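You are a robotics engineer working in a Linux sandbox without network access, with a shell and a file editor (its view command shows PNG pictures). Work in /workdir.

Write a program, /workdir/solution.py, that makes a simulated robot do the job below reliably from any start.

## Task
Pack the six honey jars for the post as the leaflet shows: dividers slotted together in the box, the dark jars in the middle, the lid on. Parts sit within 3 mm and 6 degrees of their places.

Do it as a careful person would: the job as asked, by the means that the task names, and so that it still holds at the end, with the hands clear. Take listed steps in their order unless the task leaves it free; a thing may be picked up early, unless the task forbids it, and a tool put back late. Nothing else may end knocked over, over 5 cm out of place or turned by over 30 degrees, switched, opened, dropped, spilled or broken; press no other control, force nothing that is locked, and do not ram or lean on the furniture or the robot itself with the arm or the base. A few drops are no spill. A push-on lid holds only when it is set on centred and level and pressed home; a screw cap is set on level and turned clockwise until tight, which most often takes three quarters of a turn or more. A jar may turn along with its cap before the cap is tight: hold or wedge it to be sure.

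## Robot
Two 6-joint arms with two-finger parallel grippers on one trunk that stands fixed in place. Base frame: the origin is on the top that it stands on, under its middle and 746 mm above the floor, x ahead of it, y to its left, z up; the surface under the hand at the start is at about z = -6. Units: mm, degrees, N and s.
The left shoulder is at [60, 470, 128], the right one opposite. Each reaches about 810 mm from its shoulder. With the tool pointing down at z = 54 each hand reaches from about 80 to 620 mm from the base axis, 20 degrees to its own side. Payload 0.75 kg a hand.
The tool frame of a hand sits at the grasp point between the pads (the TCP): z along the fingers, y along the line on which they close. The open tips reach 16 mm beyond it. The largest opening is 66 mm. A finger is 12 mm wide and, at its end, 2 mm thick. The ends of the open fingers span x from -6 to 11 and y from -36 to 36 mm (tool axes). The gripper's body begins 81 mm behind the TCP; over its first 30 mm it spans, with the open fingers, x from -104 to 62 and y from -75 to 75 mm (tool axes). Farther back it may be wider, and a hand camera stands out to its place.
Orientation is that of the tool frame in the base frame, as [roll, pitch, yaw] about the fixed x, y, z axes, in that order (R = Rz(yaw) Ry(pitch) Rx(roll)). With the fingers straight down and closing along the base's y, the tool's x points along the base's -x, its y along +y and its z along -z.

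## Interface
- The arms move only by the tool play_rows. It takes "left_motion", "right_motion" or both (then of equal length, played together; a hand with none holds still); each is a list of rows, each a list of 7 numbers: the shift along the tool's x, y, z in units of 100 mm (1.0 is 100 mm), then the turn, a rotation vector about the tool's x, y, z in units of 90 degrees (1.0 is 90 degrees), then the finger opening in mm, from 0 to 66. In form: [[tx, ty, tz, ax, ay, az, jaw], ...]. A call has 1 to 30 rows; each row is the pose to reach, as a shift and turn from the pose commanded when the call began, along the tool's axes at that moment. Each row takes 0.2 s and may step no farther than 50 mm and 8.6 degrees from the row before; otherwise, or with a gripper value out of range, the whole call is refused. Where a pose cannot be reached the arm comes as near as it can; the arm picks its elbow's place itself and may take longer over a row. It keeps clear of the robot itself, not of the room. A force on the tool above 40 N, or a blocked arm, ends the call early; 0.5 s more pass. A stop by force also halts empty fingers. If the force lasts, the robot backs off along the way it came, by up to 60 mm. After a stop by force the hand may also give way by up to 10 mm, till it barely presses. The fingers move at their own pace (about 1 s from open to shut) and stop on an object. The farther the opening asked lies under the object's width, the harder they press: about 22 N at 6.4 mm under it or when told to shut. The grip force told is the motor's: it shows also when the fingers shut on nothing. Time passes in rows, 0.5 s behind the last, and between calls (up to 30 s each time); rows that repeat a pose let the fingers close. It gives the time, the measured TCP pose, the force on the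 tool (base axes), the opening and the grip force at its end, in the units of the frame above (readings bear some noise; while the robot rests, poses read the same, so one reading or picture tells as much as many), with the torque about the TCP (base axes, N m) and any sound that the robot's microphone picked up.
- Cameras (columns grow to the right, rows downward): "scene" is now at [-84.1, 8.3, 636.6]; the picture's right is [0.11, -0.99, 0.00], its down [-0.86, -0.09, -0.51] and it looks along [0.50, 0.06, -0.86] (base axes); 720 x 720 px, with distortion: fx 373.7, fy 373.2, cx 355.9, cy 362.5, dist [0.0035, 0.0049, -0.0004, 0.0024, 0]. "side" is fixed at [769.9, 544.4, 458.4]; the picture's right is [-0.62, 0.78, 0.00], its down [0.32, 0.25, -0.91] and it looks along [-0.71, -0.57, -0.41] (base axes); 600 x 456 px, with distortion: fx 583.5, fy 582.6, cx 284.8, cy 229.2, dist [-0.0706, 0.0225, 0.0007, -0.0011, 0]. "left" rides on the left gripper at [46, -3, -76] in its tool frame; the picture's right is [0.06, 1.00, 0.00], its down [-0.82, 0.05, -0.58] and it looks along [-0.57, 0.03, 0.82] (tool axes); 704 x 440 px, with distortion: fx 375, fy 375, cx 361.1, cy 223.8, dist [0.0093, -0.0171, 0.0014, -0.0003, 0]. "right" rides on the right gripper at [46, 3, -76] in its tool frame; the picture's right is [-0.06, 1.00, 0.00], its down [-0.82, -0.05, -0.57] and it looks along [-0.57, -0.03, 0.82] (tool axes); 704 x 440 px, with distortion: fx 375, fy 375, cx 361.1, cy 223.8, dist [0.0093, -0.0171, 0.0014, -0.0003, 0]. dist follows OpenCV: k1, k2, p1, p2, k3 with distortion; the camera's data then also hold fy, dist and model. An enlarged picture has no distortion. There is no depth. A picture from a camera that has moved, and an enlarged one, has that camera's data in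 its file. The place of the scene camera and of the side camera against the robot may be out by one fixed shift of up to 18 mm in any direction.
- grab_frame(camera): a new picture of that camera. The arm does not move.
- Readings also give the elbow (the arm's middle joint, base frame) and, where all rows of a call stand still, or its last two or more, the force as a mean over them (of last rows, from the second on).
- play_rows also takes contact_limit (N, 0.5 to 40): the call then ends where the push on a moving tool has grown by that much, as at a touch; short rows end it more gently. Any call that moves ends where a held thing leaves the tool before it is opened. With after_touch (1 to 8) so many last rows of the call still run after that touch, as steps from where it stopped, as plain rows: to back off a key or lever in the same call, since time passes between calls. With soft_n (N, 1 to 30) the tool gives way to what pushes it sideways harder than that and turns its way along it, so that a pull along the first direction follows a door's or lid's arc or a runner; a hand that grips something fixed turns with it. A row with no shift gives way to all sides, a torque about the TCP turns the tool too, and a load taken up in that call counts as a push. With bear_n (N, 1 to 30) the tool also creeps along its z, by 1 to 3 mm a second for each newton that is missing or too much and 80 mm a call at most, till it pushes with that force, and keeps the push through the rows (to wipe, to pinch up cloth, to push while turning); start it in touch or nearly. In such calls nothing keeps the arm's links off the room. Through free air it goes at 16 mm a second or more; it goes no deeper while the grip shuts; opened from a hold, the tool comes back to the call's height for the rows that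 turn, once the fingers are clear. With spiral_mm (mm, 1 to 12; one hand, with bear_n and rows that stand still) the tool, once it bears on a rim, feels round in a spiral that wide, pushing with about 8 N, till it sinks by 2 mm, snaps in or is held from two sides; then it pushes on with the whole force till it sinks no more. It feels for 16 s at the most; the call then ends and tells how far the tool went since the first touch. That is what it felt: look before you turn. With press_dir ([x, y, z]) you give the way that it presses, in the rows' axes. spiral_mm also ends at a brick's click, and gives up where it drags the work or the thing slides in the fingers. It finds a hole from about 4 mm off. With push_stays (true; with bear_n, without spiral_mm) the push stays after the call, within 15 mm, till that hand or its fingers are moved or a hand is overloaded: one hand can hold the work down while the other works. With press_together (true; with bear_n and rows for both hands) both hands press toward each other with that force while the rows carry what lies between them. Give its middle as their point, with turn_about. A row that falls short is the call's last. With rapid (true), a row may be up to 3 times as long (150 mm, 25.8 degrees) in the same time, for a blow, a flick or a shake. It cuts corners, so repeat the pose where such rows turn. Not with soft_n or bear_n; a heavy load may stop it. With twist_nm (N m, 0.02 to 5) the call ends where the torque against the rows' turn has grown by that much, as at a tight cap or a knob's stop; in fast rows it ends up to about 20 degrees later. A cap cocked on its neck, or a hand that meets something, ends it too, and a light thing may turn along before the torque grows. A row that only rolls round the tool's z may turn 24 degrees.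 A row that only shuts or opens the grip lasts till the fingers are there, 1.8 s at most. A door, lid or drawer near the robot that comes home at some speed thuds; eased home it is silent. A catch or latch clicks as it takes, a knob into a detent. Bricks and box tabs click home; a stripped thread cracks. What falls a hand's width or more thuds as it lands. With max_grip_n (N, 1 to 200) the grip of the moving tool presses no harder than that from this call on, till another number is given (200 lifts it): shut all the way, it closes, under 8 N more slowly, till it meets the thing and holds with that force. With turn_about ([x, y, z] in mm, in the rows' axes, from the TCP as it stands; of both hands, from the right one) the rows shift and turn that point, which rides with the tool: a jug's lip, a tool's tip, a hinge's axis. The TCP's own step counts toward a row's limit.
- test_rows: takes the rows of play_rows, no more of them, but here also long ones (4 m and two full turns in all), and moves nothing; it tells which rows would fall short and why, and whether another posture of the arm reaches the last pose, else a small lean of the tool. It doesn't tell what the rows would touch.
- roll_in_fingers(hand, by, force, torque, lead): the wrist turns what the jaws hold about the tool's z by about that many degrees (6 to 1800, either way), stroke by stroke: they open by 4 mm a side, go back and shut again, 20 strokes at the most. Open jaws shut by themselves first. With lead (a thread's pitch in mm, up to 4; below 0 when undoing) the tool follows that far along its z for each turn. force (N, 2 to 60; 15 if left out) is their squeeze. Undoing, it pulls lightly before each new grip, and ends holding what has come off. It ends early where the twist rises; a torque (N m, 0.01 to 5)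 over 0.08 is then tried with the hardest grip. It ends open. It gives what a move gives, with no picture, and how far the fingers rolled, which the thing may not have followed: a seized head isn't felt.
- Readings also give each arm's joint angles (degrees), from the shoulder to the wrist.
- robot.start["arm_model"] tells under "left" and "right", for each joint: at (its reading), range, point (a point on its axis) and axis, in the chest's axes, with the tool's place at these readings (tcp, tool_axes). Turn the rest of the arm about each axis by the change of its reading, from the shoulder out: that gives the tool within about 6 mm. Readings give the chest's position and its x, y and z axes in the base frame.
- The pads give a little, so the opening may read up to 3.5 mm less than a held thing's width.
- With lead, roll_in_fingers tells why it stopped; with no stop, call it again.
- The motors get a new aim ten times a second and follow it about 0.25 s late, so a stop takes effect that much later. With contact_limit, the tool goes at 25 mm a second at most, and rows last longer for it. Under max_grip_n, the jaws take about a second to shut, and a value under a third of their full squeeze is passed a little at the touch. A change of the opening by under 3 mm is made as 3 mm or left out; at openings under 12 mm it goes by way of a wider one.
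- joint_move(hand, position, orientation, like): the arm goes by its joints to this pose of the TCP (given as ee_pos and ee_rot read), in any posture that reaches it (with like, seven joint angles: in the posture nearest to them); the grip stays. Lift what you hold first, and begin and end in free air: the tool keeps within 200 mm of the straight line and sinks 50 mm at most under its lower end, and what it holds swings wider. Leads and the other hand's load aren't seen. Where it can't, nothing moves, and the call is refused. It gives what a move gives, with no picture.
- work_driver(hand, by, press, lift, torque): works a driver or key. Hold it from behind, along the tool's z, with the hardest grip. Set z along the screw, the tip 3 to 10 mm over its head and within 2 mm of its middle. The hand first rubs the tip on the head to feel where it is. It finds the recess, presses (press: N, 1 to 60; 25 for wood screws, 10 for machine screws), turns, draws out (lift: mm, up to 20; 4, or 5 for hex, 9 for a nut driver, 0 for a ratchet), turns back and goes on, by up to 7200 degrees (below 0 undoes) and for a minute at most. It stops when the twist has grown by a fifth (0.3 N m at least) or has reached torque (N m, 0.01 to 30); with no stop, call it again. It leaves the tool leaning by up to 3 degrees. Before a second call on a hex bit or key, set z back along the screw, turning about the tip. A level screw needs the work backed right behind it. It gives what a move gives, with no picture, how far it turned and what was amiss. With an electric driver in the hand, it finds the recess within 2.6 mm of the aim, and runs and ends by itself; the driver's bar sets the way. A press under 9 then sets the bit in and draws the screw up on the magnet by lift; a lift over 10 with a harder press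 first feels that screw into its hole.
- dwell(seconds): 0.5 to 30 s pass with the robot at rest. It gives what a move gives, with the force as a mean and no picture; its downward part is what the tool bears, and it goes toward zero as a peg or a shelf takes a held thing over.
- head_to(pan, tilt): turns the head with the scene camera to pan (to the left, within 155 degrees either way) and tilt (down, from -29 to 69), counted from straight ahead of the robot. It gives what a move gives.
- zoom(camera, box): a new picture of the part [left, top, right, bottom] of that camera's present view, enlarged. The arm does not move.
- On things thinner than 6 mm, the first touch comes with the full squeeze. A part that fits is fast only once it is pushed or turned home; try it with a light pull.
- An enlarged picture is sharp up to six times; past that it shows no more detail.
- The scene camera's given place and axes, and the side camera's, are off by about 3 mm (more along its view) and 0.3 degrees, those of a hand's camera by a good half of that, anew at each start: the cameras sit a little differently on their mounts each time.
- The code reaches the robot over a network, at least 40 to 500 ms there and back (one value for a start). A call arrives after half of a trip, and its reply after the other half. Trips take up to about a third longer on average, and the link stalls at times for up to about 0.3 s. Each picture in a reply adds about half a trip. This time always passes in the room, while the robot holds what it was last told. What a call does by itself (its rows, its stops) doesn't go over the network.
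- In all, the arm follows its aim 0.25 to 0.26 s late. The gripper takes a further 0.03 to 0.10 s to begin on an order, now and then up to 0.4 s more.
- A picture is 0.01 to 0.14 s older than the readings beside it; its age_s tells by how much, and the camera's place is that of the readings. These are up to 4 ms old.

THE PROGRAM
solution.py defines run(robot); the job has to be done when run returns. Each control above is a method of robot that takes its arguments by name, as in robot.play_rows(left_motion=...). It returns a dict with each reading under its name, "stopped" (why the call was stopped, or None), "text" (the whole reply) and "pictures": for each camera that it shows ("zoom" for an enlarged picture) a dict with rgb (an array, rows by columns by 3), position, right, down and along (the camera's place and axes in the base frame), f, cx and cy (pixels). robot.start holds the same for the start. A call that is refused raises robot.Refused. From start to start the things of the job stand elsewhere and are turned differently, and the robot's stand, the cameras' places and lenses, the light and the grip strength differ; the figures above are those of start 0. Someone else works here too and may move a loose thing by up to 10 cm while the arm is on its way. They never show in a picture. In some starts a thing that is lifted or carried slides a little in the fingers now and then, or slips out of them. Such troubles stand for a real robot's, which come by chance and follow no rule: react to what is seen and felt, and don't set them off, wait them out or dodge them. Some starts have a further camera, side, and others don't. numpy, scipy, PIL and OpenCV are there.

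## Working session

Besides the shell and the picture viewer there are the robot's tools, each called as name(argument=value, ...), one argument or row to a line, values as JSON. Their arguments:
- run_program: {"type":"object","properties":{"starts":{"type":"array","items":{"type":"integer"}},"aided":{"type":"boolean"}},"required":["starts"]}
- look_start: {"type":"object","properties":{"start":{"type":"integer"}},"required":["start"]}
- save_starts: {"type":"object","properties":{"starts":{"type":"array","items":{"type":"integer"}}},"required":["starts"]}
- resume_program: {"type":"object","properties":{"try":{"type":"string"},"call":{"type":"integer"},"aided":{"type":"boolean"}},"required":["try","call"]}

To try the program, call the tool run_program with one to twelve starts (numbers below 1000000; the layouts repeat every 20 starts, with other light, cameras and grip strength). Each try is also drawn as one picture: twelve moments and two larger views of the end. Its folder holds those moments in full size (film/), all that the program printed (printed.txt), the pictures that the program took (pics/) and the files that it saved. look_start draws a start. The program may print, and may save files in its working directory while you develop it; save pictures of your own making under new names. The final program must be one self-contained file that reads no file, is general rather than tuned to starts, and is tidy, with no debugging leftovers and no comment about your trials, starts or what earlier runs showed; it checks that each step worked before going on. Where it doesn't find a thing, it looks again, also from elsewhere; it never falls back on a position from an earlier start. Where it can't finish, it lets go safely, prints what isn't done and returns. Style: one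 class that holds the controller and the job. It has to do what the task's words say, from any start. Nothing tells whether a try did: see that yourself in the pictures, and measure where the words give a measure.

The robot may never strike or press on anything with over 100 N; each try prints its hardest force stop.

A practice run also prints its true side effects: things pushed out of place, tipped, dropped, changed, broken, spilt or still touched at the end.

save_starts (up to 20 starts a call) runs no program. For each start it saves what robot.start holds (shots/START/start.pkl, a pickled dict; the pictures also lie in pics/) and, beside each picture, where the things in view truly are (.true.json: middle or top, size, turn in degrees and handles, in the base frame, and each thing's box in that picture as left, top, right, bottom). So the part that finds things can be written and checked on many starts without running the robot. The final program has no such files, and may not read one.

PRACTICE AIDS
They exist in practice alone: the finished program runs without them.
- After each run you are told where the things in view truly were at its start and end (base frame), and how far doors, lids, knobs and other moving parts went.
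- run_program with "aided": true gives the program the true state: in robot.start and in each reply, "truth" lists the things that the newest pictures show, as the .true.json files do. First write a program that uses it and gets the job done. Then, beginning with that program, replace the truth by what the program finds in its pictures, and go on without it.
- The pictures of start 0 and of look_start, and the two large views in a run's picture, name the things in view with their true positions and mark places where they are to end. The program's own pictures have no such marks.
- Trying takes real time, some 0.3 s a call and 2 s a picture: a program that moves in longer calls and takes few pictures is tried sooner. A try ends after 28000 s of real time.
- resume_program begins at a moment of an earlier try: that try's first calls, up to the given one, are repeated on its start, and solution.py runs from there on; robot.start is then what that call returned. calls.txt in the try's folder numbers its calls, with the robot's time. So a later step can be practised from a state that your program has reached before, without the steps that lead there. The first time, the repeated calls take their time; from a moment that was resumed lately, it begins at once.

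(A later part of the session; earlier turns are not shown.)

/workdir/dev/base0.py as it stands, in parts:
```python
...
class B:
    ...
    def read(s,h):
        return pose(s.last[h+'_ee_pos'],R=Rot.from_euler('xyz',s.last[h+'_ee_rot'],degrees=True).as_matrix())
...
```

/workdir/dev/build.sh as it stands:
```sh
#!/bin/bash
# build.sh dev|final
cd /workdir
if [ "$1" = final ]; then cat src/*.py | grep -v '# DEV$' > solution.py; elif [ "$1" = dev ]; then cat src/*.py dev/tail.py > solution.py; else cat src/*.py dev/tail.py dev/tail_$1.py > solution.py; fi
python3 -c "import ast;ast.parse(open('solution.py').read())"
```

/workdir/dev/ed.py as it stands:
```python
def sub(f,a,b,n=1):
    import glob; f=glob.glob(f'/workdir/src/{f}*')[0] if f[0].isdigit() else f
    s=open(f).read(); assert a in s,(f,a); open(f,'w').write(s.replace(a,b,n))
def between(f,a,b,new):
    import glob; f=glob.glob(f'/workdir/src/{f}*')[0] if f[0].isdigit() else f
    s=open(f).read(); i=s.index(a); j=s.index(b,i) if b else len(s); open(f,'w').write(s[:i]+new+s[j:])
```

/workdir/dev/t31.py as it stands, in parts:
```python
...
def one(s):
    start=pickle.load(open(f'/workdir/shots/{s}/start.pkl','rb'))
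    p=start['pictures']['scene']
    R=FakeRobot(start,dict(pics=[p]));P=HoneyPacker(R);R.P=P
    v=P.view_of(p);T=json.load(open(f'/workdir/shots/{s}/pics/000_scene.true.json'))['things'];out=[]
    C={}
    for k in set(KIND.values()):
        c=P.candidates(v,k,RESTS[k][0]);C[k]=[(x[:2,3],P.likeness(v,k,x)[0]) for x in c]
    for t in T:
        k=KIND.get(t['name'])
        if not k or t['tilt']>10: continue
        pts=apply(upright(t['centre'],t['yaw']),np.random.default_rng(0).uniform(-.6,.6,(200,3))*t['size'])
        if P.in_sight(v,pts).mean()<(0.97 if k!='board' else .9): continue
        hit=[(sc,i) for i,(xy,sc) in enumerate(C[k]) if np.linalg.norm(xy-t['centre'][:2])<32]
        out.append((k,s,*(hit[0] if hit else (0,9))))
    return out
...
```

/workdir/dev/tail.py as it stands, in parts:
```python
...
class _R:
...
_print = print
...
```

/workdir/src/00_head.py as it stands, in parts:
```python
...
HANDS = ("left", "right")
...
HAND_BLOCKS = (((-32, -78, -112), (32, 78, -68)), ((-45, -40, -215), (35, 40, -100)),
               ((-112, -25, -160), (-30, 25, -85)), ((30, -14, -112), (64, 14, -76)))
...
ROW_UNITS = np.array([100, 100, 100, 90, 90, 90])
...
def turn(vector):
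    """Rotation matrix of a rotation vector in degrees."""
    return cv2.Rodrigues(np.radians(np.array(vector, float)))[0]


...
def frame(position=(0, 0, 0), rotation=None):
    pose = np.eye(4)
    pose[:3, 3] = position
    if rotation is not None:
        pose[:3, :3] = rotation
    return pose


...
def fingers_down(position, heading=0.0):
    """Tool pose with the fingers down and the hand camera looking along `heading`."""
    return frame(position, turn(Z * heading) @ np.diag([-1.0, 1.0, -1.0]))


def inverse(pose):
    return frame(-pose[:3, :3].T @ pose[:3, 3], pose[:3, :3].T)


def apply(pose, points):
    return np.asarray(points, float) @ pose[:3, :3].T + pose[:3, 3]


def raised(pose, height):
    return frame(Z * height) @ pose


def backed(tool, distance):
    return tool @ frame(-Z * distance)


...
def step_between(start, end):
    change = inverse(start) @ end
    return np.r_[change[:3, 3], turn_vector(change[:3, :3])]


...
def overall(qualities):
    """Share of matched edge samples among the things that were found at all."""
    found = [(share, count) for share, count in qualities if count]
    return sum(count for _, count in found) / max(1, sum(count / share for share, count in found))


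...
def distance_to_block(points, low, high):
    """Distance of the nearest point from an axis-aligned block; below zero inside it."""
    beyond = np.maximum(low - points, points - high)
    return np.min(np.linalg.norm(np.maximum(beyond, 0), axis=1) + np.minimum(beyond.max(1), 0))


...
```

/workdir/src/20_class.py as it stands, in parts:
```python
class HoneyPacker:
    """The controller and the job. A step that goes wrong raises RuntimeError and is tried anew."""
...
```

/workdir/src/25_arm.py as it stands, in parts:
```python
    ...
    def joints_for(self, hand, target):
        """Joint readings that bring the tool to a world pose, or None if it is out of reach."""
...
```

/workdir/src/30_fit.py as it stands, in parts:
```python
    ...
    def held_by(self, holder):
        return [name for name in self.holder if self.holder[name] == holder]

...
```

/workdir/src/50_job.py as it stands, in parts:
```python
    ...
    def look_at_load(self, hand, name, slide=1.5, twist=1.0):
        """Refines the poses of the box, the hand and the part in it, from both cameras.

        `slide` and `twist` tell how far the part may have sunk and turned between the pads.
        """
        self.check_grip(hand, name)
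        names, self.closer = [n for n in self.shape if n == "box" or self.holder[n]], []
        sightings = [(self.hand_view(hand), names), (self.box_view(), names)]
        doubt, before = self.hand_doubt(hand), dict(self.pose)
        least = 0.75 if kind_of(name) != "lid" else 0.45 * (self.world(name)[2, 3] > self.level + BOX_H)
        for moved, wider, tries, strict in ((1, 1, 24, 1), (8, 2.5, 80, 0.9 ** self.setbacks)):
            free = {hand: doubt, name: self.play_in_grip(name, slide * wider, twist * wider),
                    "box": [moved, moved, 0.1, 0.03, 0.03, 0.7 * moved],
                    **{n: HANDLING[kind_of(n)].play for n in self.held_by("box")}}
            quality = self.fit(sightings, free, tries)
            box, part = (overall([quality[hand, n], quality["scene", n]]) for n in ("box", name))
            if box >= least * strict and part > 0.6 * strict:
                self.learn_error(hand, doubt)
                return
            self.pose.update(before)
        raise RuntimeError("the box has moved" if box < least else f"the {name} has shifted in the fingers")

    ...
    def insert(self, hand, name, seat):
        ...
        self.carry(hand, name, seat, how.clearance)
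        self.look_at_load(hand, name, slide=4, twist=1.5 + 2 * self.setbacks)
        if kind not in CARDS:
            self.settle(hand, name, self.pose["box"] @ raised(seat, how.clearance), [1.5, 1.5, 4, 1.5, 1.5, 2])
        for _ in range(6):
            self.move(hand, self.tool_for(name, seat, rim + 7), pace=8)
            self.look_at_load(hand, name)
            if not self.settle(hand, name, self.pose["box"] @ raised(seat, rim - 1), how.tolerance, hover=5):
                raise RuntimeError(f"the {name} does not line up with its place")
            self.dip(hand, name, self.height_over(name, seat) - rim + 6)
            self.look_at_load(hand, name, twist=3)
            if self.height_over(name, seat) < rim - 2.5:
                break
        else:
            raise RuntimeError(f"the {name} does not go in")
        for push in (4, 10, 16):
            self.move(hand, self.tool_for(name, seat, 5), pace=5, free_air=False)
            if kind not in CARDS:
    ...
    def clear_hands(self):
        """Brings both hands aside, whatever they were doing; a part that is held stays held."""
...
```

run_program(
  starts=[248,293,236,257,254,298,206,227,231,269,261,215],
)

```text
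start 248: the program ran to its end; ended at 636 s after 407 calls; force stops 0; side effects: none; picture: runs/024_start248/film.png
truly, at the start (base frame, mm): honey gift box middle [282.0, 45.0, 15.0], turned 92.0 degrees; long card divider middle [341.0, 276.0, 21.0], turned -91.0 degrees; short card divider middle [241.0, 278.0, 21.0], turned -91.0 degrees; short card divider middle [291.0, 277.0, 21.0], turned -91.0 degrees; green box lid middle [429.0, 274.0, 42.0], turned -91.0 degrees; light honey jar middle [357.0, -137.0, 36.0], turned 84.0 degrees; light honey jar middle [266.0, -210.0, 36.0], turned 84.0 degrees; light honey jar middle [438.0, -146.0, 36.0], turned 84.0 degrees; light honey jar middle [348.0, -219.0, 36.0], turned 84.0 degrees; dark honey jar middle [275.0, -128.0, 36.0], turned 84.0 degrees; dark honey jar middle [409.0, -251.0, 36.0], turned 84.0 degrees; divider board middle [346.0, 276.0, 5.0], turned -91.0 degrees; jar board middle [352.0, -178.0, -1.0], turned -96.0 degrees; honey pack leaflet middle [608.0, 26.0, 128.0], turned -89.0 degrees; small orange t-shirt middle [583.0, -400.0, 30.0], its own corners (two of the hem, then the upper outer ends) [[576.0, -444.0, -4.0], [556.0, -394.0, -3.0], [573.0, -284.0, -4.0], [641.0, -439.0, -4.0]], the middle of its top edge [583.0, -370.0, 51.0], 18% lying open
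truly, at the end (base frame, mm): honey gift box middle [283.0, 45.0, 15.0], turned 92.0 degrees; long card divider middle [283.0, 46.0, 17.0], turned -88.0 degrees; short card divider middle [282.0, 72.0, 17.0], turned 1.0 degrees; short card divider middle [284.0, 20.0, 17.0], turned 2.0 degrees; green box lid middle [283.0, 46.0, 58.0], turned -88.0 degrees; light honey jar middle [311.0, -4.0, 32.0], turned 86.0 degrees; light honey jar middle [306.0, 98.0, 32.0], turned 42.0 degrees; light honey jar middle [259.0, -7.0, 32.0], turned 100.0 degrees; light honey jar middle [255.0, 96.0, 32.0], turned 164.0 degrees; dark honey jar middle [258.0, 43.0, 32.0], turned 102.0 degrees; dark honey jar middle [308.0, 47.0, 32.0], turned 99.0 degrees; divider board middle [344.0, 277.0, 5.0], turned -91.0 degrees; jar board middle [353.0, -178.0, -1.0], turned -96.0 degrees; small orange t-shirt middle [583.0, -400.0, 30.0], its own corners (two of the hem, then the upper outer ends) [[576.0, -444.0, -4.0], [556.0, -394.0, -3.0], [573.0, -284.0, -4.0], [641.0, -439.0, -4.0]], the middle of its top edge [583.0, -370.0, 51.0], 18% lying open
The jars are packed and the lid is on.
real 761 cpu 60

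start 293: the program ran to its end; ended at 509 s after 419 calls; force stops 0; side effects: none; picture: runs/024_start293/film.png
truly, at the start (base frame, mm): honey gift box middle [216.0, -11.0, 15.0], turned -128.0 degrees; long card divider middle [252.0, 281.0, 21.0], turned -82.0 degrees; short card divider middle [153.0, 267.0, 21.0], turned -82.0 degrees; short card divider middle [202.0, 274.0, 21.0], turned -82.0 degrees; green box lid middle [339.0, 293.0, 42.0], turned -82.0 degrees; light honey jar middle [262.0, -184.0, 36.0], turned 84.0 degrees; light honey jar middle [172.0, -258.0, 36.0], turned 84.0 degrees; light honey jar middle [343.0, -193.0, 36.0], turned 84.0 degrees; light honey jar middle [254.0, -266.0, 36.0], turned 84.0 degrees; dark honey jar middle [180.0, -176.0, 36.0], turned 84.0 degrees; dark honey jar middle [335.0, -274.0, 36.0], turned 84.0 degrees; honey pack leaflet middle [525.0, 19.0, 128.0], turned -94.0 degrees; divider board middle [257.0, 282.0, 5.0], turned -82.0 degrees; jar board middle [258.0, -225.0, -1.0], turned -96.0 degrees; small orange t-shirt middle [468.0, -411.0, 30.0], its own corners (two of the hem, then the upper outer ends) [[458.0, -454.0, -4.0], [441.0, -403.0, -3.0], [466.0, -295.0, -4.0], [523.0, -455.0, -4.0]], the middle of its top edge [470.0, -382.0, 51.0], 18% lying open
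truly, at the end (base frame, mm): honey gift box middle [216.0, -11.0, 15.0], turned -127.0 degrees; long card divider middle [216.0, -10.0, 17.0], turned -127.0 degrees; short card divider middle [231.0, 10.0, 17.0], turned -38.0 degrees; short card divider middle [200.0, -31.0, 17.0], turned -38.0 degrees; green box lid middle [215.0, -11.0, 58.0], turned -127.0 degrees; light honey jar middle [164.0, -36.0, 32.0], turned 107.0 degrees; light honey jar middle [206.0, -68.0, 32.0], turned 107.0 degrees; light honey jar middle [227.0, 46.0, 32.0], turned 106.0 degrees; light honey jar middle [267.0, 13.0, 32.0], turned 121.0 degrees; dark honey jar middle [237.0, -27.0, 32.0], turned 93.0 degrees; dark honey jar middle [195.0, 3.0, 32.0], turned 123.0 degrees; divider board middle [256.0, 282.0, 5.0], turned -82.0 degrees; jar board middle [258.0, -225.0, -1.0], turned -96.0 degrees; small orange t-shirt middle [468.0, -411.0, 30.0], its own corners (two of the hem, then the upper outer ends) [[458.0, -454.0, -4.0], [441.0, -403.0, -3.0], [466.0, -295.0, -4.0], [523.0, -455.0, -4.0]], the middle of its top edge [470.0, -382.0, 51.0], 18% lying open
Setback: the long divider does not line up with its place
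The jars are packed and the lid is on.
real 692 cpu 66

start 236: the program ran to its end; ended at 448 s after 383 calls; force stops 0; side effects: none; picture: runs/024_start236/film.png
truly, at the start (base frame, mm): honey gift box middle [147.0, -28.0, 20.0], turned -104.0 degrees; long card divider middle [193.0, 234.0, 26.0], turned -89.0 degrees; short card divider middle [93.0, 231.0, 26.0], turned -89.0 degrees; short card divider middle [143.0, 232.0, 26.0], turned -89.0 degrees; green box lid middle [281.0, 236.0, 47.0], turned -89.0 degrees; light honey jar middle [215.0, -199.0, 41.0], turned 89.0 degrees; light honey jar middle [132.0, -280.0, 41.0], turned 89.0 degrees; light honey jar middle [297.0, -200.0, 41.0], turned 89.0 degrees; light honey jar middle [214.0, -281.0, 41.0], turned 89.0 degrees; dark honey jar middle [133.0, -198.0, 41.0], turned 89.0 degrees; dark honey jar middle [304.0, -313.0, 41.0], turned -7.0 degrees; small orange t-shirt middle [435.0, -446.0, 35.0], its own corners (two of the hem, then the upper outer ends) [[427.0, -489.0, 1.0], [408.0, -439.0, 2.0], [428.0, -330.0, 1.0], [491.0, -487.0, 1.0]], the middle of its top edge [436.0, -416.0, 56.0], 18% lying open; jar board middle [214.0, -240.0, 4.0], turned -91.0 degrees; honey pack leaflet middle [473.0, -22.0, 133.0], turned -93.0 degrees; divider board middle [198.0, 234.0, 10.0], turned -89.0 degrees
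truly, at the end (base frame, mm): honey gift box middle [148.0, -26.0, 20.0], turned -104.0 degrees; long card divider middle [148.0, -26.0, 22.0], turned -104.0 degrees; short card divider middle [154.0, 0.0, 22.0], turned -14.0 degrees; short card divider middle [142.0, -51.0, 22.0], turned -14.0 degrees; green box lid middle [148.0, -27.0, 62.0], turned -104.0 degrees; light honey jar middle [109.0, -70.0, 37.0], turned 136.0 degrees; light honey jar middle [161.0, -82.0, 37.0], turned 120.0 degrees; light honey jar middle [135.0, 30.0, 37.0], turned 106.0 degrees; light honey jar middle [186.0, 19.0, 37.0], turned 150.0 degrees; dark honey jar middle [172.0, -33.0, 37.0], turned 120.0 degrees; dark honey jar middle [123.0, -20.0, 37.0], turned -4.0 degrees; small orange t-shirt middle [435.0, -446.0, 35.0], its own corners (two of the hem, then the upper outer ends) [[427.0, -489.0, 1.0], [408.0, -439.0, 2.0], [428.0, -330.0, 1.0], [491.0, -487.0, 1.0]], the middle of its top edge [436.0, -416.0, 56.0], 18% lying open; jar board middle [214.0, -240.0, 4.0], turned -91.0 degrees; divider board middle [198.0, 234.0, 10.0], turned -89.0 degrees
The jars are packed and the lid is on.
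real 597 cpu 60

start 257: the program ran to its end; ended at 490 s after 391 calls; force stops 0; side effects: none; picture: runs/024_start257/film.png
truly, at the start (base frame, mm): honey gift box middle [217.0, 14.0, 16.0], turned -89.0 degrees; long card divider middle [269.0, 255.0, 22.0], turned -103.0 degrees; short card divider middle [172.0, 278.0, 22.0], turned -103.0 degrees; short card divider middle [220.0, 266.0, 22.0], turned -103.0 degrees; green box lid middle [355.0, 235.0, 43.0], turned -103.0 degrees; light honey jar middle [271.0, -161.0, 37.0], turned 82.0 degrees; light honey jar middle [178.0, -230.0, 37.0], turned 82.0 degrees; light honey jar middle [353.0, -172.0, 37.0], turned 82.0 degrees; light honey jar middle [260.0, -242.0, 37.0], turned 82.0 degrees; dark honey jar middle [200.0, -128.0, 37.0], turned -61.0 degrees; dark honey jar middle [341.0, -254.0, 37.0], turned 82.0 degrees; divider board middle [274.0, 254.0, 6.0], turned -103.0 degrees; jar board middle [266.0, -201.0, 0.0], turned -98.0 degrees; honey pack leaflet middle [542.0, -14.0, 129.0], turned -94.0 degrees; small orange t-shirt middle [485.0, -413.0, 28.0], its own corners (two of the hem, then the upper outer ends) [[564.0, -413.0, -2.0], [492.0, -417.0, -2.0], [442.0, -312.0, -2.0], [535.0, -493.0, -3.0]], the middle of its top edge [403.0, -385.0, 1.0], 20% lying open
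truly, at the end (base frame, mm): honey gift box middle [216.0, 17.0, 16.0], turned -90.0 degrees; long card divider middle [216.0, 17.0, 18.0], turned -89.0 degrees; short card divider middle [216.0, 43.0, 18.0], turned 0.0 degrees; short card divider middle [216.0, -9.0, 18.0], turned 1.0 degrees; green box lid middle [216.0, 17.0, 59.0], turned -90.0 degrees; light honey jar middle [192.0, -36.0, 33.0], turned 98.0 degrees; light honey jar middle [242.0, -34.0, 33.0], turned 68.0 degrees; light honey jar middle [190.0, 69.0, 33.0], turned 112.0 degrees; light honey jar middle [242.0, 68.0, 33.0], turned 82.0 degrees; dark honey jar middle [241.0, 16.0, 33.0], turned -92.0 degrees; dark honey jar middle [189.0, 16.0, 33.0], turned 112.0 degrees; divider board middle [273.0, 254.0, 6.0], turned -103.0 degrees; jar board middle [266.0, -201.0, 0.0], turned -98.0 degrees; small orange t-shirt middle [485.0, -413.0, 28.0], its own corners (two of the hem, then the upper outer ends) [[564.0, -413.0, -2.0], [492.0, -417.0, -2.0], [442.0, -312.0, -2.0], [535.0, -493.0, -3.0]], the middle of its top edge [403.0, -385.0, 1.0], 20% lying open
The jars are packed and the lid is on.
real 665 cpu 61

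start 254: the program ran to its end; ended at 480 s after 391 calls; force stops 0; side effects: none; picture: runs/024_start254/film.png
truly, at the start (base frame, mm): honey gift box middle [232.0, 0.0, 13.0], turned 157.0 degrees; long card divider middle [266.0, 235.0, 19.0], turned -89.0 degrees; short card divider middle [166.0, 233.0, 19.0], turned -89.0 degrees; short card divider middle [216.0, 234.0, 19.0], turned -89.0 degrees; green box lid middle [354.0, 236.0, 40.0], turned -89.0 degrees; light honey jar middle [294.0, -203.0, 34.0], turned 87.0 degrees; light honey jar middle [208.0, -280.0, 34.0], turned 87.0 degrees; light honey jar middle [376.0, -207.0, 34.0], turned 87.0 degrees; light honey jar middle [290.0, -284.0, 34.0], turned 87.0 degrees; dark honey jar middle [212.0, -165.0, 34.0], turned 144.0 degrees; dark honey jar middle [404.0, -305.0, 34.0], turned -42.0 degrees; honey pack leaflet middle [554.0, 125.0, 126.0], turned -89.0 degrees; divider board middle [271.0, 235.0, 3.0], turned -89.0 degrees; jar board middle [292.0, -243.0, -3.0], turned -93.0 degrees
truly, at the end (base frame, mm): honey gift box middle [232.0, 2.0, 13.0], turned 156.0 degrees; long card divider middle [232.0, 2.0, 15.0], turned -24.0 degrees; short card divider middle [208.0, 13.0, 15.0], turned -114.0 degrees; short card divider middle [256.0, -8.0, 15.0], turned -114.0 degrees; green box lid middle [231.0, 2.0, 56.0], turned -23.0 degrees; light honey jar middle [195.0, 47.0, 30.0], turned 153.0 degrees; light honey jar middle [289.0, 4.0, 30.0], turned 124.0 degrees; light honey jar middle [270.0, -43.0, 30.0], turned 140.0 degrees; light honey jar middle [174.0, 0.0, 30.0], turned 154.0 degrees; dark honey jar middle [242.0, 25.0, 30.0], turned 152.0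 degrees; dark honey jar middle [222.0, -22.0, 30.0], turned -6.0 degrees; jar board middle [292.0, -243.0, -3.0], turned -93.0 degrees; divider board middle [270.0, 235.0, 3.0], turned -89.0 degrees; small orange t-shirt middle [545.0, -429.0, 28.0], its own corners (two of the hem, then the upper outer ends) [[539.0, -473.0, -5.0], [517.0, -424.0, -5.0], [531.0, -314.0, -6.0], [603.0, -467.0, -6.0]], the middle of its top edge [544.0, -399.0, 50.0], 18% lying open; honey pack leaflet middle [554.0, 125.0, 126.0], turned -89.0 degrees; right window handle middle [112.0, 679.0, 530.0], turned to 0.0 degrees (shut 0.0, open 90.0)
truly, parts that move: right window handle turns from 0 (shut) to 90 (open) degrees: 0 at the start, 0 to 0 on the way, 0 at the end
The jars are packed and the lid is on.
real 624 cpu 58

start 298: the program ran to its end; ended at 499 s after 414 calls; force stops 0; side effects: none; picture: runs/024_start298/film.png
truly, at the start (base frame, mm): honey gift box middle [197.0, 27.0, 16.0], turned 77.0 degrees; long card divider middle [239.0, 254.0, 22.0], turned -91.0 degrees; short card divider middle [139.0, 257.0, 22.0], turned -91.0 degrees; short card divider middle [189.0, 256.0, 22.0], turned -91.0 degrees; green box lid middle [327.0, 252.0, 43.0], turned -91.0 degrees; light honey jar middle [240.0, -145.0, 37.0], turned 81.0 degrees; light honey jar middle [146.0, -213.0, 37.0], turned 81.0 degrees; light honey jar middle [321.0, -158.0, 37.0], turned 81.0 degrees; light honey jar middle [227.0, -226.0, 37.0], turned 81.0 degrees; dark honey jar middle [173.0, -117.0, 37.0], turned -145.0 degrees; dark honey jar middle [300.0, -268.0, 37.0], turned 68.0 degrees; honey pack leaflet middle [503.0, 13.0, 129.0], turned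 -91.0 degrees; jar board middle [234.0, -186.0, 0.0], turned -99.0 degrees; divider board middle [244.0, 254.0, 6.0], turned -91.0 degrees; small orange t-shirt middle [464.0, -393.0, 31.0], its own corners (two of the hem, then the upper outer ends) [[472.0, -350.0, -3.0], [490.0, -400.0, -2.0], [471.0, -509.0, -3.0], [407.0, -352.0, -3.0]], the middle of its top edge [463.0, -423.0, 52.0], 18% lying open
truly, at the end (base frame, mm): honey gift box middle [198.0, 27.0, 16.0], turned 78.0 degrees; long card divider middle [198.0, 27.0, 18.0], turned -102.0 degrees; short card divider middle [203.0, 53.0, 18.0], turned -12.0 degrees; short card divider middle [192.0, 2.0, 18.0], turned -12.0 degrees; green box lid middle [198.0, 27.0, 58.0], turned -102.0 degrees; light honey jar middle [236.0, 73.0, 33.0], turned 114.0 degrees; light honey jar middle [162.0, -19.0, 33.0], turned 84.0 degrees; light honey jar middle [213.0, -28.0, 33.0], turned 141.0 degrees; light honey jar middle [183.0, 83.0, 33.0], turned 100.0 degrees; dark honey jar middle [174.0, 32.0, 33.0], turned -141.0 degrees; dark honey jar middle [223.0, 21.0, 33.0], turned 53.0 degrees; divider board middle [244.0, 254.0, 6.0], turned -91.0 degrees; small orange t-shirt middle [464.0, -393.0, 31.0], its own corners (two of the hem, then the upper outer ends) [[472.0, -350.0, -3.0], [490.0, -400.0, -2.0], [471.0, -509.0, -3.0], [407.0, -352.0, -3.0]], the middle of its top edge [463.0, -423.0, 52.0], 18% lying open; jar board middle [234.0, -186.0, 0.0], turned -99.0 degrees
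Setback: stopped in row 6 (right hand): the held thing left the tool; the commanded pose is now the measured one
The jars are packed and the lid is on.
real 661 cpu 64

start 206: the program ran to its end; ended at 512 s after 407 calls; force stops 0; side effects: none; picture: runs/024_start206/film.png
truly, at the start (base frame, mm): honey gift box middle [171.0, 37.0, 12.0], turned -85.0 degrees; long card divider middle [221.0, 248.0, 18.0], turned -93.0 degrees; short card divider middle [121.0, 252.0, 18.0], turned -93.0 degrees; short card divider middle [171.0, 250.0, 18.0], turned -93.0 degrees; green box lid middle [309.0, 243.0, 39.0], turned -93.0 degrees; light honey jar middle [250.0, -152.0, 33.0], turned 84.0 degrees; light honey jar middle [160.0, -225.0, 33.0], turned 84.0 degrees; light honey jar middle [331.0, -160.0, 33.0], turned 84.0 degrees; light honey jar middle [241.0, -233.0, 33.0], turned 84.0 degrees; dark honey jar middle [180.0, -130.0, 33.0], turned -78.0 degrees; dark honey jar middle [309.0, -338.0, 15.0], turned -5.0 degrees; honey pack leaflet middle [500.0, 1.0, 125.0], turned -91.0 degrees; divider board middle [226.0, 247.0, 2.0], turned -93.0 degrees; jar board middle [245.0, -193.0, -4.0], turned -96.0 degrees; small orange t-shirt middle [472.0, -395.0, 27.0], its own corners (two of the hem, then the upper outer ends) [[480.0, -352.0, -6.0], [499.0, -402.0, -6.0], [481.0, -511.0, -7.0], [415.0, -355.0, -7.0]], the middle of its top edge [472.0, -425.0, 49.0], 18% lying open
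truly, at the end (base frame, mm): honey gift box middle [171.0, 41.0, 12.0], turned -85.0 degrees; long card divider middle [170.0, 41.0, 14.0], turned -85.0 degrees; short card divider middle [168.0, 67.0, 14.0], turned 5.0 degrees; short card divider middle [172.0, 16.0, 14.0], turned 5.0 degrees; green box lid middle [170.0, 40.0, 55.0], turned -85.0 degrees; light honey jar middle [201.0, -9.0, 29.0], turned 75.0 degrees; light honey jar middle [150.0, -13.0, 29.0], turned 89.0 degrees; light honey jar middle [141.0, 91.0, 29.0], turned 120.0 degrees; light honey jar middle [192.0, 96.0, 29.0], turned 89.0 degrees; dark honey jar middle [145.0, 38.0, 29.0], turned -68.0 degrees; dark honey jar middle [194.0, 42.0, 29.0], turned -38.0 degrees; divider board middle [225.0, 247.0, 2.0], turned -93.0 degrees; jar board middle [245.0, -192.0, -4.0], turned -96.0 degrees; small orange t-shirt middle [472.0, -395.0, 27.0], its own corners (two of the hem, then the upper outer ends) [[480.0, -352.0, -6.0], [499.0, -402.0, -6.0], [481.0, -511.0, -7.0], [415.0, -355.0, -7.0]], the middle of its top edge [472.0, -425.0, 49.0], 18% lying open
The jars are packed and the lid is on.
real 694 cpu 82

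start 227: the program ran to its end; ended at 603 s after 465 calls; force stops 0; side effects: none; picture: runs/024_start227/film.png
truly, at the start (base frame, mm): honey gift box middle [298.0, -58.0, 19.0], turned 89.0 degrees; long card divider middle [297.0, 207.0, 25.0], turned -83.0 degrees; short card divider middle [197.0, 195.0, 25.0], turned -83.0 degrees; short card divider middle [247.0, 201.0, 25.0], turned -83.0 degrees; green box lid middle [384.0, 218.0, 45.0], turned -83.0 degrees; light honey jar middle [319.0, -218.0, 40.0], turned 92.0 degrees; light honey jar middle [240.0, -303.0, 40.0], turned 92.0 degrees; light honey jar middle [401.0, -215.0, 40.0], turned 92.0 degrees; light honey jar middle [321.0, -300.0, 40.0], turned 92.0 degrees; dark honey jar middle [237.0, -221.0, 40.0], turned 92.0 degrees; dark honey jar middle [413.0, -324.0, 40.0], turned -19.0 degrees; jar board middle [320.0, -259.0, 3.0], turned -88.0 degrees; divider board middle [301.0, 208.0, 9.0], turned -83.0 degrees; honey pack leaflet middle [571.0, -29.0, 132.0], turned -90.0 degrees; small orange t-shirt middle [538.0, -449.0, 31.0], its own corners (two of the hem, then the upper outer ends) [[617.0, -446.0, 0.0], [545.0, -453.0, 0.0], [490.0, -350.0, 0.0], [592.0, -527.0, 0.0]], the middle of its top edge [455.0, -426.0, 4.0], 20% lying open
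truly, at the end (base frame, mm): honey gift box middle [297.0, -56.0, 19.0], turned 89.0 degrees; long card divider middle [297.0, -56.0, 21.0], turned 89.0 degrees; short card divider middle [298.0, -31.0, 21.0], turned -1.0 degrees; short card divider middle [296.0, -81.0, 21.0], turned 179.0 degrees; green box lid middle [297.0, -56.0, 61.0], turned -91.0 degrees; light honey jar middle [271.0, -6.0, 36.0], turned 122.0 degrees; light honey jar middle [321.0, -107.0, 36.0], turned 90.0 degrees; light honey jar middle [325.0, -4.0, 36.0], turned 91.0 degrees; light honey jar middle [270.0, -108.0, 36.0], turned 120.0 degrees; dark honey jar middle [271.0, -55.0, 36.0], turned 92.0 degrees; dark honey jar middle [322.0, -56.0, 36.0], turned -7.0 degrees; jar board middle [320.0, -259.0, 3.0], turned -88.0 degrees; divider board middle [302.0, 208.0, 9.0], turned -83.0 degrees; small orange t-shirt middle [538.0, -449.0, 31.0], its own corners (two of the hem, then the upper outer ends) [[617.0, -446.0, 0.0], [545.0, -453.0, 0.0], [490.0, -350.0, 0.0], [592.0, -527.0, 0.0]], the middle of its top edge [455.0, -426.0, 4.0], 20% lying open; right window handle middle [160.0, 674.0, 535.0], turned to 0.0 degrees (shut 0.0, open 90.0)
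truly, parts that move: right window handle turns from 0 (shut) to 90 (open) degrees: 0 at the start, 0 to 0 on the way, 0 at the end
Setback: the box has moved
Setback: the box has moved
The jars are packed and the lid is on.
real 797 cpu 75

start 231: the program ran to its end; ended at 572 s after 398 calls; force stops 0; side effects: none; picture: runs/024_start231/film.png
truly, at the start (base frame, mm): honey gift box middle [254.0, 59.0, 15.0], turned -88.0 degrees; long card divider middle [251.0, 287.0, 21.0], turned -77.0 degrees; short card divider middle [154.0, 265.0, 21.0], turned -77.0 degrees; short card divider middle [203.0, 276.0, 21.0], turned -77.0 degrees; green box lid middle [335.0, 322.0, 41.0], turned -81.0 degrees; light honey jar middle [293.0, -121.0, 36.0], turned 107.0 degrees; light honey jar middle [238.0, -223.0, 36.0], turned 107.0 degrees; light honey jar middle [371.0, -97.0, 36.0], turned 107.0 degrees; light honey jar middle [317.0, -199.0, 36.0], turned 107.0 degrees; dark honey jar middle [214.0, -145.0, 36.0], turned 107.0 degrees; dark honey jar middle [398.0, -195.0, 36.0], turned -50.0 degrees; jar board middle [305.0, -160.0, -1.0], turned -73.0 degrees; divider board middle [256.0, 288.0, 5.0], turned -77.0 degrees; honey pack leaflet middle [550.0, 70.0, 128.0], turned -87.0 degrees; small orange t-shirt middle [543.0, -338.0, 29.0], its own corners (two of the hem, then the upper outer ends) [[547.0, -294.0, -4.0], [570.0, -342.0, -3.0], [559.0, -453.0, -4.0], [483.0, -301.0, -4.0]], the middle of its top edge [544.0, -367.0, 51.0], 18% lying open
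truly, at the end (base frame, mm): honey gift box middle [254.0, 60.0, 15.0], turned -88.0 degrees; long card divider middle [254.0, 60.0, 17.0], turned -88.0 degrees; short card divider middle [253.0, 86.0, 17.0], turned 2.0 degrees; short card divider middle [255.0, 35.0, 17.0], turned 2.0 degrees; green box lid middle [254.0, 61.0, 57.0], turned -88.0 degrees; light honey jar middle [230.0, 7.0, 32.0], turned 109.0 degrees; light honey jar middle [281.0, 9.0, 32.0], turned 94.0 degrees; light honey jar middle [277.0, 112.0, 32.0], turned 154.0 degrees; light honey jar middle [227.0, 109.0, 32.0], turned -175.0 degrees; dark honey jar middle [280.0, 61.0, 32.0], turned 95.0 degrees; dark honey jar middle [228.0, 59.0, 32.0], turned -4.0 degrees; divider board middle [256.0, 288.0, 5.0], turned -77.0 degrees; jar board middle [305.0, -160.0, -1.0], turned -73.0 degrees; small orange t-shirt middle [543.0, -338.0, 29.0], its own corners (two of the hem, then the upper outer ends) [[547.0, -294.0, -4.0], [570.0, -342.0, -3.0], [559.0, -453.0, -4.0], [483.0, -301.0, -4.0]], the middle of its top edge [544.0, -367.0, 51.0], 18% lying open
The jars are packed and the lid is on.
real 719 cpu 60

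start 269: the program ran to its end; ended at 598 s after 394 calls; force stops 0; side effects: none; picture: runs/024_start269/film.png
truly, at the start (base frame, mm): honey gift box middle [132.0, 12.0, 15.0], turned 95.0 degrees; long card divider middle [202.0, 234.0, 21.0], turned -93.0 degrees; short card divider middle [103.0, 239.0, 21.0], turned -93.0 degrees; short card divider middle [152.0, 236.0, 21.0], turned -93.0 degrees; green box lid middle [290.0, 230.0, 42.0], turned -93.0 degrees; light honey jar middle [216.0, -193.0, 36.0], turned 90.0 degrees; light honey jar middle [144.0, -285.0, 36.0], turned -91.0 degrees; light honey jar middle [298.0, -193.0, 36.0], turned 90.0 degrees; light honey jar middle [216.0, -275.0, 36.0], turned 90.0 degrees; dark honey jar middle [132.0, -170.0, 36.0], turned 153.0 degrees; dark honey jar middle [278.0, -293.0, 36.0], turned 179.0 degrees; honey pack leaflet middle [478.0, -12.0, 128.0], turned -93.0 degrees; jar board middle [216.0, -234.0, -1.0], turned -90.0 degrees; small orange t-shirt middle [428.0, -417.0, 30.0], its own corners (two of the hem, then the upper outer ends) [[438.0, -374.0, -3.0], [455.0, -425.0, -3.0], [432.0, -533.0, -4.0], [373.0, -375.0, -4.0]], the middle of its top edge [427.0, -447.0, 52.0], 18% lying open; divider board middle [207.0, 234.0, 5.0], turned -93.0 degrees
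truly, at the end (base frame, mm): honey gift box middle [132.0, 14.0, 15.0], turned 96.0 degrees; long card divider middle [132.0, 14.0, 17.0], turned -84.0 degrees; short card divider middle [129.0, 39.0, 17.0], turned 6.0 degrees; short card divider middle [134.0, -12.0, 17.0], turned 6.0 degrees; green box lid middle [131.0, 13.0, 58.0], turned -84.0 degrees; light honey jar middle [101.0, 63.0, 32.0], turned 96.0 degrees; light honey jar middle [110.0, -40.0, 32.0], turned -130.0 degrees; light honey jar middle [153.0, 67.0, 32.0], turned 93.0 degrees; light honey jar middle [162.0, -34.0, 32.0], turned 95.0 degrees; dark honey jar middle [105.0, 12.0, 32.0], turned 127.0 degrees; dark honey jar middle [156.0, 18.0, 32.0], turned -163.0 degrees; small orange t-shirt middle [428.0, -417.0, 30.0], its own corners (two of the hem, then the upper outer ends) [[438.0, -374.0, -3.0], [455.0, -425.0, -3.0], [432.0, -533.0, -4.0], [373.0, -375.0, -4.0]], the middle of its top edge [427.0, -447.0, 52.0], 18% lying open; divider board middle [207.0, 234.0, 5.0], turned -93.0 degrees; jar board middle [216.0, -234.0, -1.0], turned -90.0 degrees
The jars are packed and the lid is on.
real 736 cpu 60

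start 261: the program ran to its end; ended at 721 s after 507 calls; force stops 0; side effects: none; picture: runs/024_start261/film.png
truly, at the start (base frame, mm): honey gift box middle [264.0, -32.0, 14.0], turned 144.0 degrees; long card divider middle [270.0, 198.0, 20.0], turned -91.0 degrees; short card divider middle [170.0, 199.0, 20.0], turned -91.0 degrees; short card divider middle [220.0, 199.0, 20.0], turned -91.0 degrees; green box lid middle [358.0, 197.0, 41.0], turned -91.0 degrees; light honey jar middle [272.0, -209.0, 35.0], turned 96.0 degrees; light honey jar middle [212.0, -305.0, 35.0], turned -149.0 degrees; light honey jar middle [353.0, -201.0, 35.0], turned 96.0 degrees; light honey jar middle [280.0, -291.0, 35.0], turned 96.0 degrees; dark honey jar middle [194.0, -193.0, 35.0], turned 130.0 degrees; dark honey jar middle [372.0, -308.0, 35.0], turned -93.0 degrees; honey pack leaflet middle [549.0, -6.0, 127.0], turned -93.0 degrees; jar board middle [276.0, -250.0, -2.0], turned -84.0 degrees; divider board middle [275.0, 198.0, 4.0], turned -91.0 degrees; small orange t-shirt middle [499.0, -470.0, 26.0], its own corners (two of the hem, then the upper outer ends) [[578.0, -468.0, -5.0], [506.0, -474.0, -5.0], [454.0, -370.0, -5.0], [551.0, -549.0, -5.0]], the middle of its top edge [416.0, -444.0, -1.0], 20% lying open
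truly, at the end (base frame, mm): honey gift box middle [265.0, -32.0, 14.0], turned 144.0 degrees; long card divider middle [266.0, -31.0, 16.0], turned -36.0 degrees; short card divider middle [244.0, -15.0, 16.0], turned -126.0 degrees; short card divider middle [287.0, -47.0, 16.0], turned -126.0 degrees; green box lid middle [356.0, 198.0, 41.0], turned -91.0 degrees; light honey jar middle [71.0, -14.0, 17.0], turned -32.0 degrees; light honey jar middle [292.0, -84.0, 31.0], turned -107.0 degrees; light honey jar middle [238.0, 20.0, 31.0], turned 150.0 degrees; light honey jar middle [209.0, -21.0, 31.0], turned 151.0 degrees; dark honey jar middle [280.0, -11.0, 31.0], turned 139.0 degrees; dark honey jar middle [251.0, -53.0, 31.0], turned -54.0 degrees; jar board middle [276.0, -250.0, -2.0], turned -84.0 degrees; divider board middle [273.0, 199.0, 4.0], turned -91.0 degrees; small orange t-shirt middle [499.0, -470.0, 26.0], its own corners (two of the hem, then the upper outer ends) [[578.0, -468.0, -5.0], [506.0, -474.0, -5.0], [454.0, -370.0, -5.0], [551.0, -549.0, -5.0]], the middle of its top edge [416.0, -444.0, -1.0], 20% lying open
Setback: stopped in row 5 (right hand): the held thing left the tool; the commanded pose is now the measured one
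Setback: stopped in row 11 (right hand): the held thing left the tool; the commanded pose is now the measured one
Setback: the fingers do not get round the light jar 4
Setback: the fingers do not get round the light jar 4
Setback: the fingers do not get round the light jar 4
Setback: the fingers do not get round the light jar 4
Setback: the fingers do not get round the light jar 4
Setback: the fingers do not get round the light jar 4
Setback: the fingers do not get round the light jar 4
Not done: light jar 4, lid on top
real 826 cpu 99

start 215: the program ran to its end; ended at 541 s after 372 calls; force stops 0; side effects: none; picture: runs/024_start215/film.png
truly, at the start (base frame, mm): honey gift box middle [231.0, 15.0, 12.0], turned 85.0 degrees; long card divider middle [244.0, 238.0, 18.0], turned -84.0 degrees; short card divider middle [145.0, 228.0, 18.0], turned -84.0 degrees; short card divider middle [194.0, 233.0, 18.0], turned -84.0 degrees; green box lid middle [332.0, 247.0, 39.0], turned -84.0 degrees; light honey jar middle [276.0, -136.0, 33.0], turned 93.0 degrees; light honey jar middle [198.0, -221.0, 33.0], turned 93.0 degrees; light honey jar middle [358.0, -132.0, 33.0], turned 93.0 degrees; light honey jar middle [280.0, -218.0, 33.0], turned 93.0 degrees; dark honey jar middle [194.0, -140.0, 33.0], turned 93.0 degrees; dark honey jar middle [369.0, -254.0, 33.0], turned 34.0 degrees; honey pack leaflet middle [539.0, 27.0, 125.0], turned -86.0 degrees; jar board middle [278.0, -177.0, -4.0], turned -87.0 degrees; divider board middle [249.0, 239.0, 2.0], turned -84.0 degrees; small orange t-shirt middle [529.0, -380.0, 24.0], its own corners (two of the hem, then the upper outer ends) [[608.0, -372.0, -6.0], [536.0, -384.0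, -6.0], [476.0, -284.0, -7.0], [588.0, -455.0, -7.0]], the middle of its top edge [444.0, -361.0, -3.0], 20% lying open
truly, at the end (base frame, mm): honey gift box middle [230.0, 16.0, 12.0], turned 85.0 degrees; long card divider middle [230.0, 16.0, 14.0], turned -95.0 degrees; short card divider middle [232.0, 43.0, 14.0], turned -5.0 degrees; short card divider middle [228.0, -9.0, 14.0], turned -5.0 degrees; green box lid middle [230.0, 16.0, 55.0], turned -96.0 degrees; light honey jar middle [261.0, 65.0, 29.0], turned 73.0 degrees; light honey jar middle [251.0, -38.0, 29.0], turned 73.0 degrees; light honey jar middle [199.0, -32.0, 29.0], turned 117.0 degrees; light honey jar middle [210.0, 69.0, 29.0], turned 119.0 degrees; dark honey jar middle [256.0, 13.0, 29.0], turned 72.0 degrees; dark honey jar middle [205.0, 18.0, 29.0], turned 74.0 degrees; divider board middle [249.0, 239.0, 2.0], turned -84.0 degrees; jar board middle [278.0, -177.0, -4.0], turned -87.0 degrees; small orange t-shirt middle [529.0, -380.0, 24.0], its own corners (two of the hem, then the upper outer ends) [[608.0, -372.0, -6.0], [536.0, -384.0, -6.0], [476.0, -284.0, -7.0], [588.0, -455.0, -7.0]], the middle of its top edge [444.0, -361.0, -3.0], 20% lying open
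The jars are packed and the lid is on.
real 674 cpu 59
```

```bash
cd /workdir; grep "=====\|Setback\|plan" runs/024_start261/log.txt | tail -26 | head -14 | cut -c1-200; grep -B16 "do not get round" runs/024_start261/log.txt | head -17 | cut -c1-170
```

```text
[291 395] ===== light jar 3
[291 395] plan light jar 3 0.46 0.16 0.30 right True 58.40 0.00 [ 1.5 0. 68. ] [ 49. 3.61 117.77 3.71 59.06 -6.16] [ 57.48 23.4 89.2 3.6 68.18 -21.77]
PRINT Setback: stopped in row 11 (right hand): the held thing left the tool; the commanded pose is now the measured one
[308 422] ===== light jar 3
[308 422] plan light jar 3 5.17 4.88 0.30 right True 58.40 0.00 [ 1.5 0. 68. ] [ 45.62 -16.86 139.76 3.62 57.69 5.53] [ 57.44 23.39 89.23 3.63 68.15 -21.83]
[343 471] ===== light jar 4
[343 471] plan light jar 4 131.64 21.93 4.71 right False 66.00 115.00 [ 6.62 0. 25.26] [81.79 43.95 65.61 14.9 94. 27.25] [ 67.6 3.26 133.71 31.91 56.87 54.3 ]
PRINT Setback: the fingers do not get round the light jar 4
[367 508] ===== light jar 4
[367 508] plan light jar 4 131.38 73.78 7.60 right False 58.40 45.00 [ 6.72 0. 64.6 ] [103. 14.75 128.35 -80.66 31.72 124.18] [ 81.92 22.83 104.93 10.04 98.3 10.13]
PRINT Setback: the fingers do not get round the light jar 4
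[391 544] ===== light jar 4
[391 544] plan light jar 4 131.83 22.12 4.71 right False 66.00 115.00 [ 6.62 0. 25.26] [81.83 43.85 65.73 14.84 93.88 27.22] [ 67.59 3.2 133.75 31.88 56.91 54.35]
PRINT Setback: the fingers do not get round the light jar 4
[352 492] fit#318 r:bo=1.00/3 r:lilo0=0.81/46 right[-0.1 0.1 -0. -0. -0. -0. ] light loose 0[-0.5 -0. 0.2 0.1 0.1 0. ]
[353] !! None {'right hand out of reach, approached as far as the arm can': "row 3 (row 3: the arm would meet the robot's body; short by 17.0 mm and 1.0 degrees)"}
[353 494] joints [ 1. 1. 1. 1. -1. -1.] [ 0.88 1.1 3.42 0.87 -2.96 -0.24] [0.45 0.43 0.04 0.43 0.09 0.18] 62.98
[353 494] settle [ 0.85 5.61 27.87 0.13 1.75 -0.36]
[354 495] joints [ 1. 1. 1. 1. -1. -1.] [ 0.9 1.28 3.07 0.85 -2.45 -0.21] [ 0.5 0.5 0.14 0.5 -0.02 0.11] 63.16
[354 495] settle [ 0.69 5.78 27.57 0.16 1.76 -0.41]
[355 496] joints [ 1. 1. 1. 1. -1. -1.] [ 0.91 1.27 3.07 0.85 -2.48 -0.21] [ 0.5 0.5 0.23 0.5 -0.12 0.06] 63.18
[355 496] settle [ 0.62 5.84 27.54 0.16 1.75 -0.41]
[356 497] joints [ 1. 1. 1. 1. -1. -1.] [ 0.9 1.27 3.08 0.86 -2.49 -0.26] [ 0.5 0.5 0.32 0.5 -0.21 0. ] 63.18
[356 497] settle [ 0.62 5.83 27.54 0.15 1.75 -0.46]
[357 498] joints [ 1. 1. 1. 1. -1. -1.] [ 0.9 1.27 3.08 0.86 -2.49 -0.26] [ 0.5 0.5 0.41 0.5 -0.3 -0.06] 63.18
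[357 498] settle [ 0.62 5.83 27.54 0.15 1.75 -0.46]
[358 500] joints [ 1. 1. 1. 1. -1. -1.] [ 0.91 1.28 3.07 0.84 -2.48 -0.3 ] [ 0.5 0.5 0.49 0.5 -0.39 -0.12] 63.18
[358 500] settle [ 0.63 5.83 27.54 0.17 1.74 -0.51]
[359 501] joints [ 1. 1. 1. 1. -1. -1.] [ 0.91 1.27 3.07 0.84 -2.48 -0.3 ] [ 0.5 0.5 0.5 0.5 -0.47 -0.19] 63.18
[359 501] settle [ 0.63 5.83 27.54 0.17 1.74 -0.51]
PRINT Setback: the fingers do not get round the light jar 4
```

```bash
cd /workdir && grep -B2 "Setback" runs/024_start227/log.txt | cut -c1-260; grep -B34 "Setback" runs/024_start293/log.txt | grep -v joints | cut -c1-120
```

```text
[76 110] fit#61 l:bo=0.72/28 l:lodi=0.95/70 l:shdi1=0.94/31 s:bo=0.00/0 s:shdi1=0.00/0 left[ 0.1 -0. -0.3 -0.1 0.1 -0.1] short divider 1[ 0.1 0.1 -0.2 0.1 -0.3 -0. ] box[-0. -0.1 -0. 0. -0. 0. ]
[76 110] fit#62 l:bo=0.72/28 l:lodi=0.95/70 l:shdi1=0.94/31 s:bo=0.00/0 s:shdi1=0.00/0 left[ 0.2 -0. -0.3 -0.1 0.1 -0.1] short divider 1[ 0.2 0.1 -0.3 0.1 -0.5 -0. ] box[-0.1 -0.2 -0. 0. -0. 0. ]
PRINT Setback: the box has moved
--
[103 148] fit#88 l:bo=0.64/16 l:shdi1=0.96/27 l:lodi=0.94/60 s:bo=0.00/0 s:shdi1=0.00/0 left[-0. -0.1 0.5 0.1 0.1 0. ] short divider 1[-0. 0.1 0. 0. -0. -0.2] box[-0.1 0.3 0. 0. 0. -0.1]
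[103 148] fit#89 l:bo=0.64/16 l:shdi1=0.96/27 l:lodi=0.97/62 s:bo=0.00/0 s:shdi1=0.00/0 left[-0.2 -0. 0.3 0.2 0.1 0.1] short divider 1[ 0. 0.1 0.1 0. -0.1 -0.2] box[-0.4 0.5 0. 0. 0. -0.2]
PRINT Setback: the box has moved
[26 38] fit#31 l:bo=0.98/62 l:lodi=0.72/28 s:bo=1.00/114 s:lodi=0.92/35 left[-1.5 -0.9 2. 0. 0.4 0.1] long divider[ 0.3 
[29 40] fit#32 l:bo=0.98/56 l:lodi=0.70/28 s:bo=1.00/111 s:lodi=0.92/35 left[ 0.1 -0.1 0. 0. 0.1 -0. ] long divider[-0.1
[29 40] settle [ 0.94 1.5 -4.47 0.96 -0.87 -0.04]
[30 42] settle [-0.87 -0.42 -1.94 0.46 -0.41 -0.06]
[31 43] settle [-0.74 -0.53 -0.85 0.35 -0.34 -0.08]
[32 44] settle [-0.68 -0.5 -0.45 0.33 -0.32 -0.08]
[33 45] settle [-1.24 0.23 -0.3 0.49 -0.14 -0.12]
[34 46] settle [-1.09 0.19 -0.3 0.47 -0.15 -0.12]
[35 47] settle [-1.17 0.12 -0.3 0.45 -0.14 -0.12]
[36 48] settle [-1.17 0.12 -0.3 0.45 -0.14 -0.12]
[37 49] settle [-1.17 0.12 -0.3 0.45 -0.14 -0.12]
[38 50] settle [-1.17 0.12 -0.3 0.45 -0.14 -0.12]
[39 51] settle [-1.17 0.12 -0.3 0.45 -0.14 -0.12]
[40 52] settle [-0.13 -1.32 -0.09 0.12 -0.5 -0.04]
[41 53] settle [-0.54 -0.7 -0.45 0.27 -0.34 -0.13]
[42 54] settle [-0.54 -0.7 -0.45 0.27 -0.34 -0.13]
[43 56] settle [-0.54 -0.7 -0.45 0.28 -0.33 -0.08]
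[44 57] settle [ 1.18 1.17 -0.24 0.74 -0.79 -0.06]
PRINT Setback: the long divider does not line up with its place
```

```bash
cd /workdir && cat > /tmp/e6.py <<'EOF'
exec(open('/workdir/dev/ed.py').read())
sub('50','''                raise RuntimeError(f"the {name} does not line up with its place")
''','''                continue
''')
sub('50','''            box, part = (overall([quality[hand, n], quality["scene", n]]) for n in ("box", name))
            if box >= least * strict and part > 0.6 * strict:
''','''            bare, filled, part = (overall([quality[camera, n] for camera in (hand, "scene") for n in group])
                                  for group in (["box"], ["box", *self.held_by("box")], [name]))
            box_there = max(bare, filled) >= least * strict
            if box_there and part > 0.6 * strict:
''')
sub('50','''        raise RuntimeError("the box has moved" if box < least else f"the {name} has shifted in the fingers")''',
'''        raise RuntimeError(f"the {name} has shifted in the fingers" if box_there else "the box is not where it was")''')
EOF
python3 /tmp/e6.py; grep '!!' runs/024_start261/log.txt | sed -n 3,8p | cut -c1-220; cat > dev/tail_test.py <<'EOF'


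def run(robot):
    P = HoneyPacker(_R(robot)); P.clear_hands(); out = []; shown = 0
    rng = np.random.default_rng(1); t0 = time.time()
    while len(out) < 700 and time.time() - t0 < 500:
        hand = HANDS[len(out) % 2]
        a, r = np.radians(rng.uniform(-100, 100)), rng.uniform(60, 170)
        lean = rng.uniform(-55, 55); opening = float(rng.choice([20, 47, 66]))
        tool = fingers_down([r * np.cos(a), r * np.sin(a), rng.uniform(20, 90)], rng.uniform(-180, 180)) @ frame(rotation=turn(Y * lean))
        j = P.joints_for(hand, tool); above = backed(tool, 55); ja = P.joints_for(hand, above)
        if j is None or ja is None: continue
        trunk = apply(inverse(tool), np.arange(20, 400, 20)[:, None] * Z)
        if min(distance_to_block(trunk, *np.array(part)) for part in HAND_BLOCKS) < 5: continue
        rows = [[*(step_between(P.arm[hand].aim, p) / ROW_UNITS).tolist(), opening] for p in (raised(above, 60), above, tool)]
        try:
            rep = robot.test_rows(**{f"{hand}_motion": rows})
        except robot.Refused as e:
            rep = {'text': 'REFUSED ' + str(e)}
        out.append((hand, tool, j, opening, {k: v for k, v in rep.items() if k != 'pictures'}))
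    pickle.dump(out, open('tests.pkl', 'wb')); _print(len(out), time.time() - t0)
EOF
dev/build.sh test
```

```text
[348] !! None {'right hand out of reach, approached as far as the arm can': "row 1 (row 1: the arm would meet the robot's body; short by 12.0 mm and 2.0 degrees)"}
[353] !! None {'right hand out of reach, approached as far as the arm can': "row 3 (row 3: the arm would meet the robot's body; short by 17.0 mm and 1.0 degrees)"}
[371] !! None {'right hand out of reach, approached as far as the arm can': "row 3 (row 3: the arm would meet the robot's body; short by 9.0 mm and 0.0 degrees)"}
[377] !! None {'right hand out of reach, approached as far as the arm can': "row 3 (row 3: the arm would meet the robot's body; short by 4.0 mm and 0.0 degrees)"}
[396] !! None {'right hand out of reach, approached as far as the arm can': "row 1 (row 1: the arm would meet the robot's body; short by 13.0 mm and 2.0 degrees)"}
[401] !! None {'right hand out of reach, approached as far as the arm can': "row 4 (row 4: the arm would meet the robot's body; short by 21.0 mm and 2.0 degrees)"}
```

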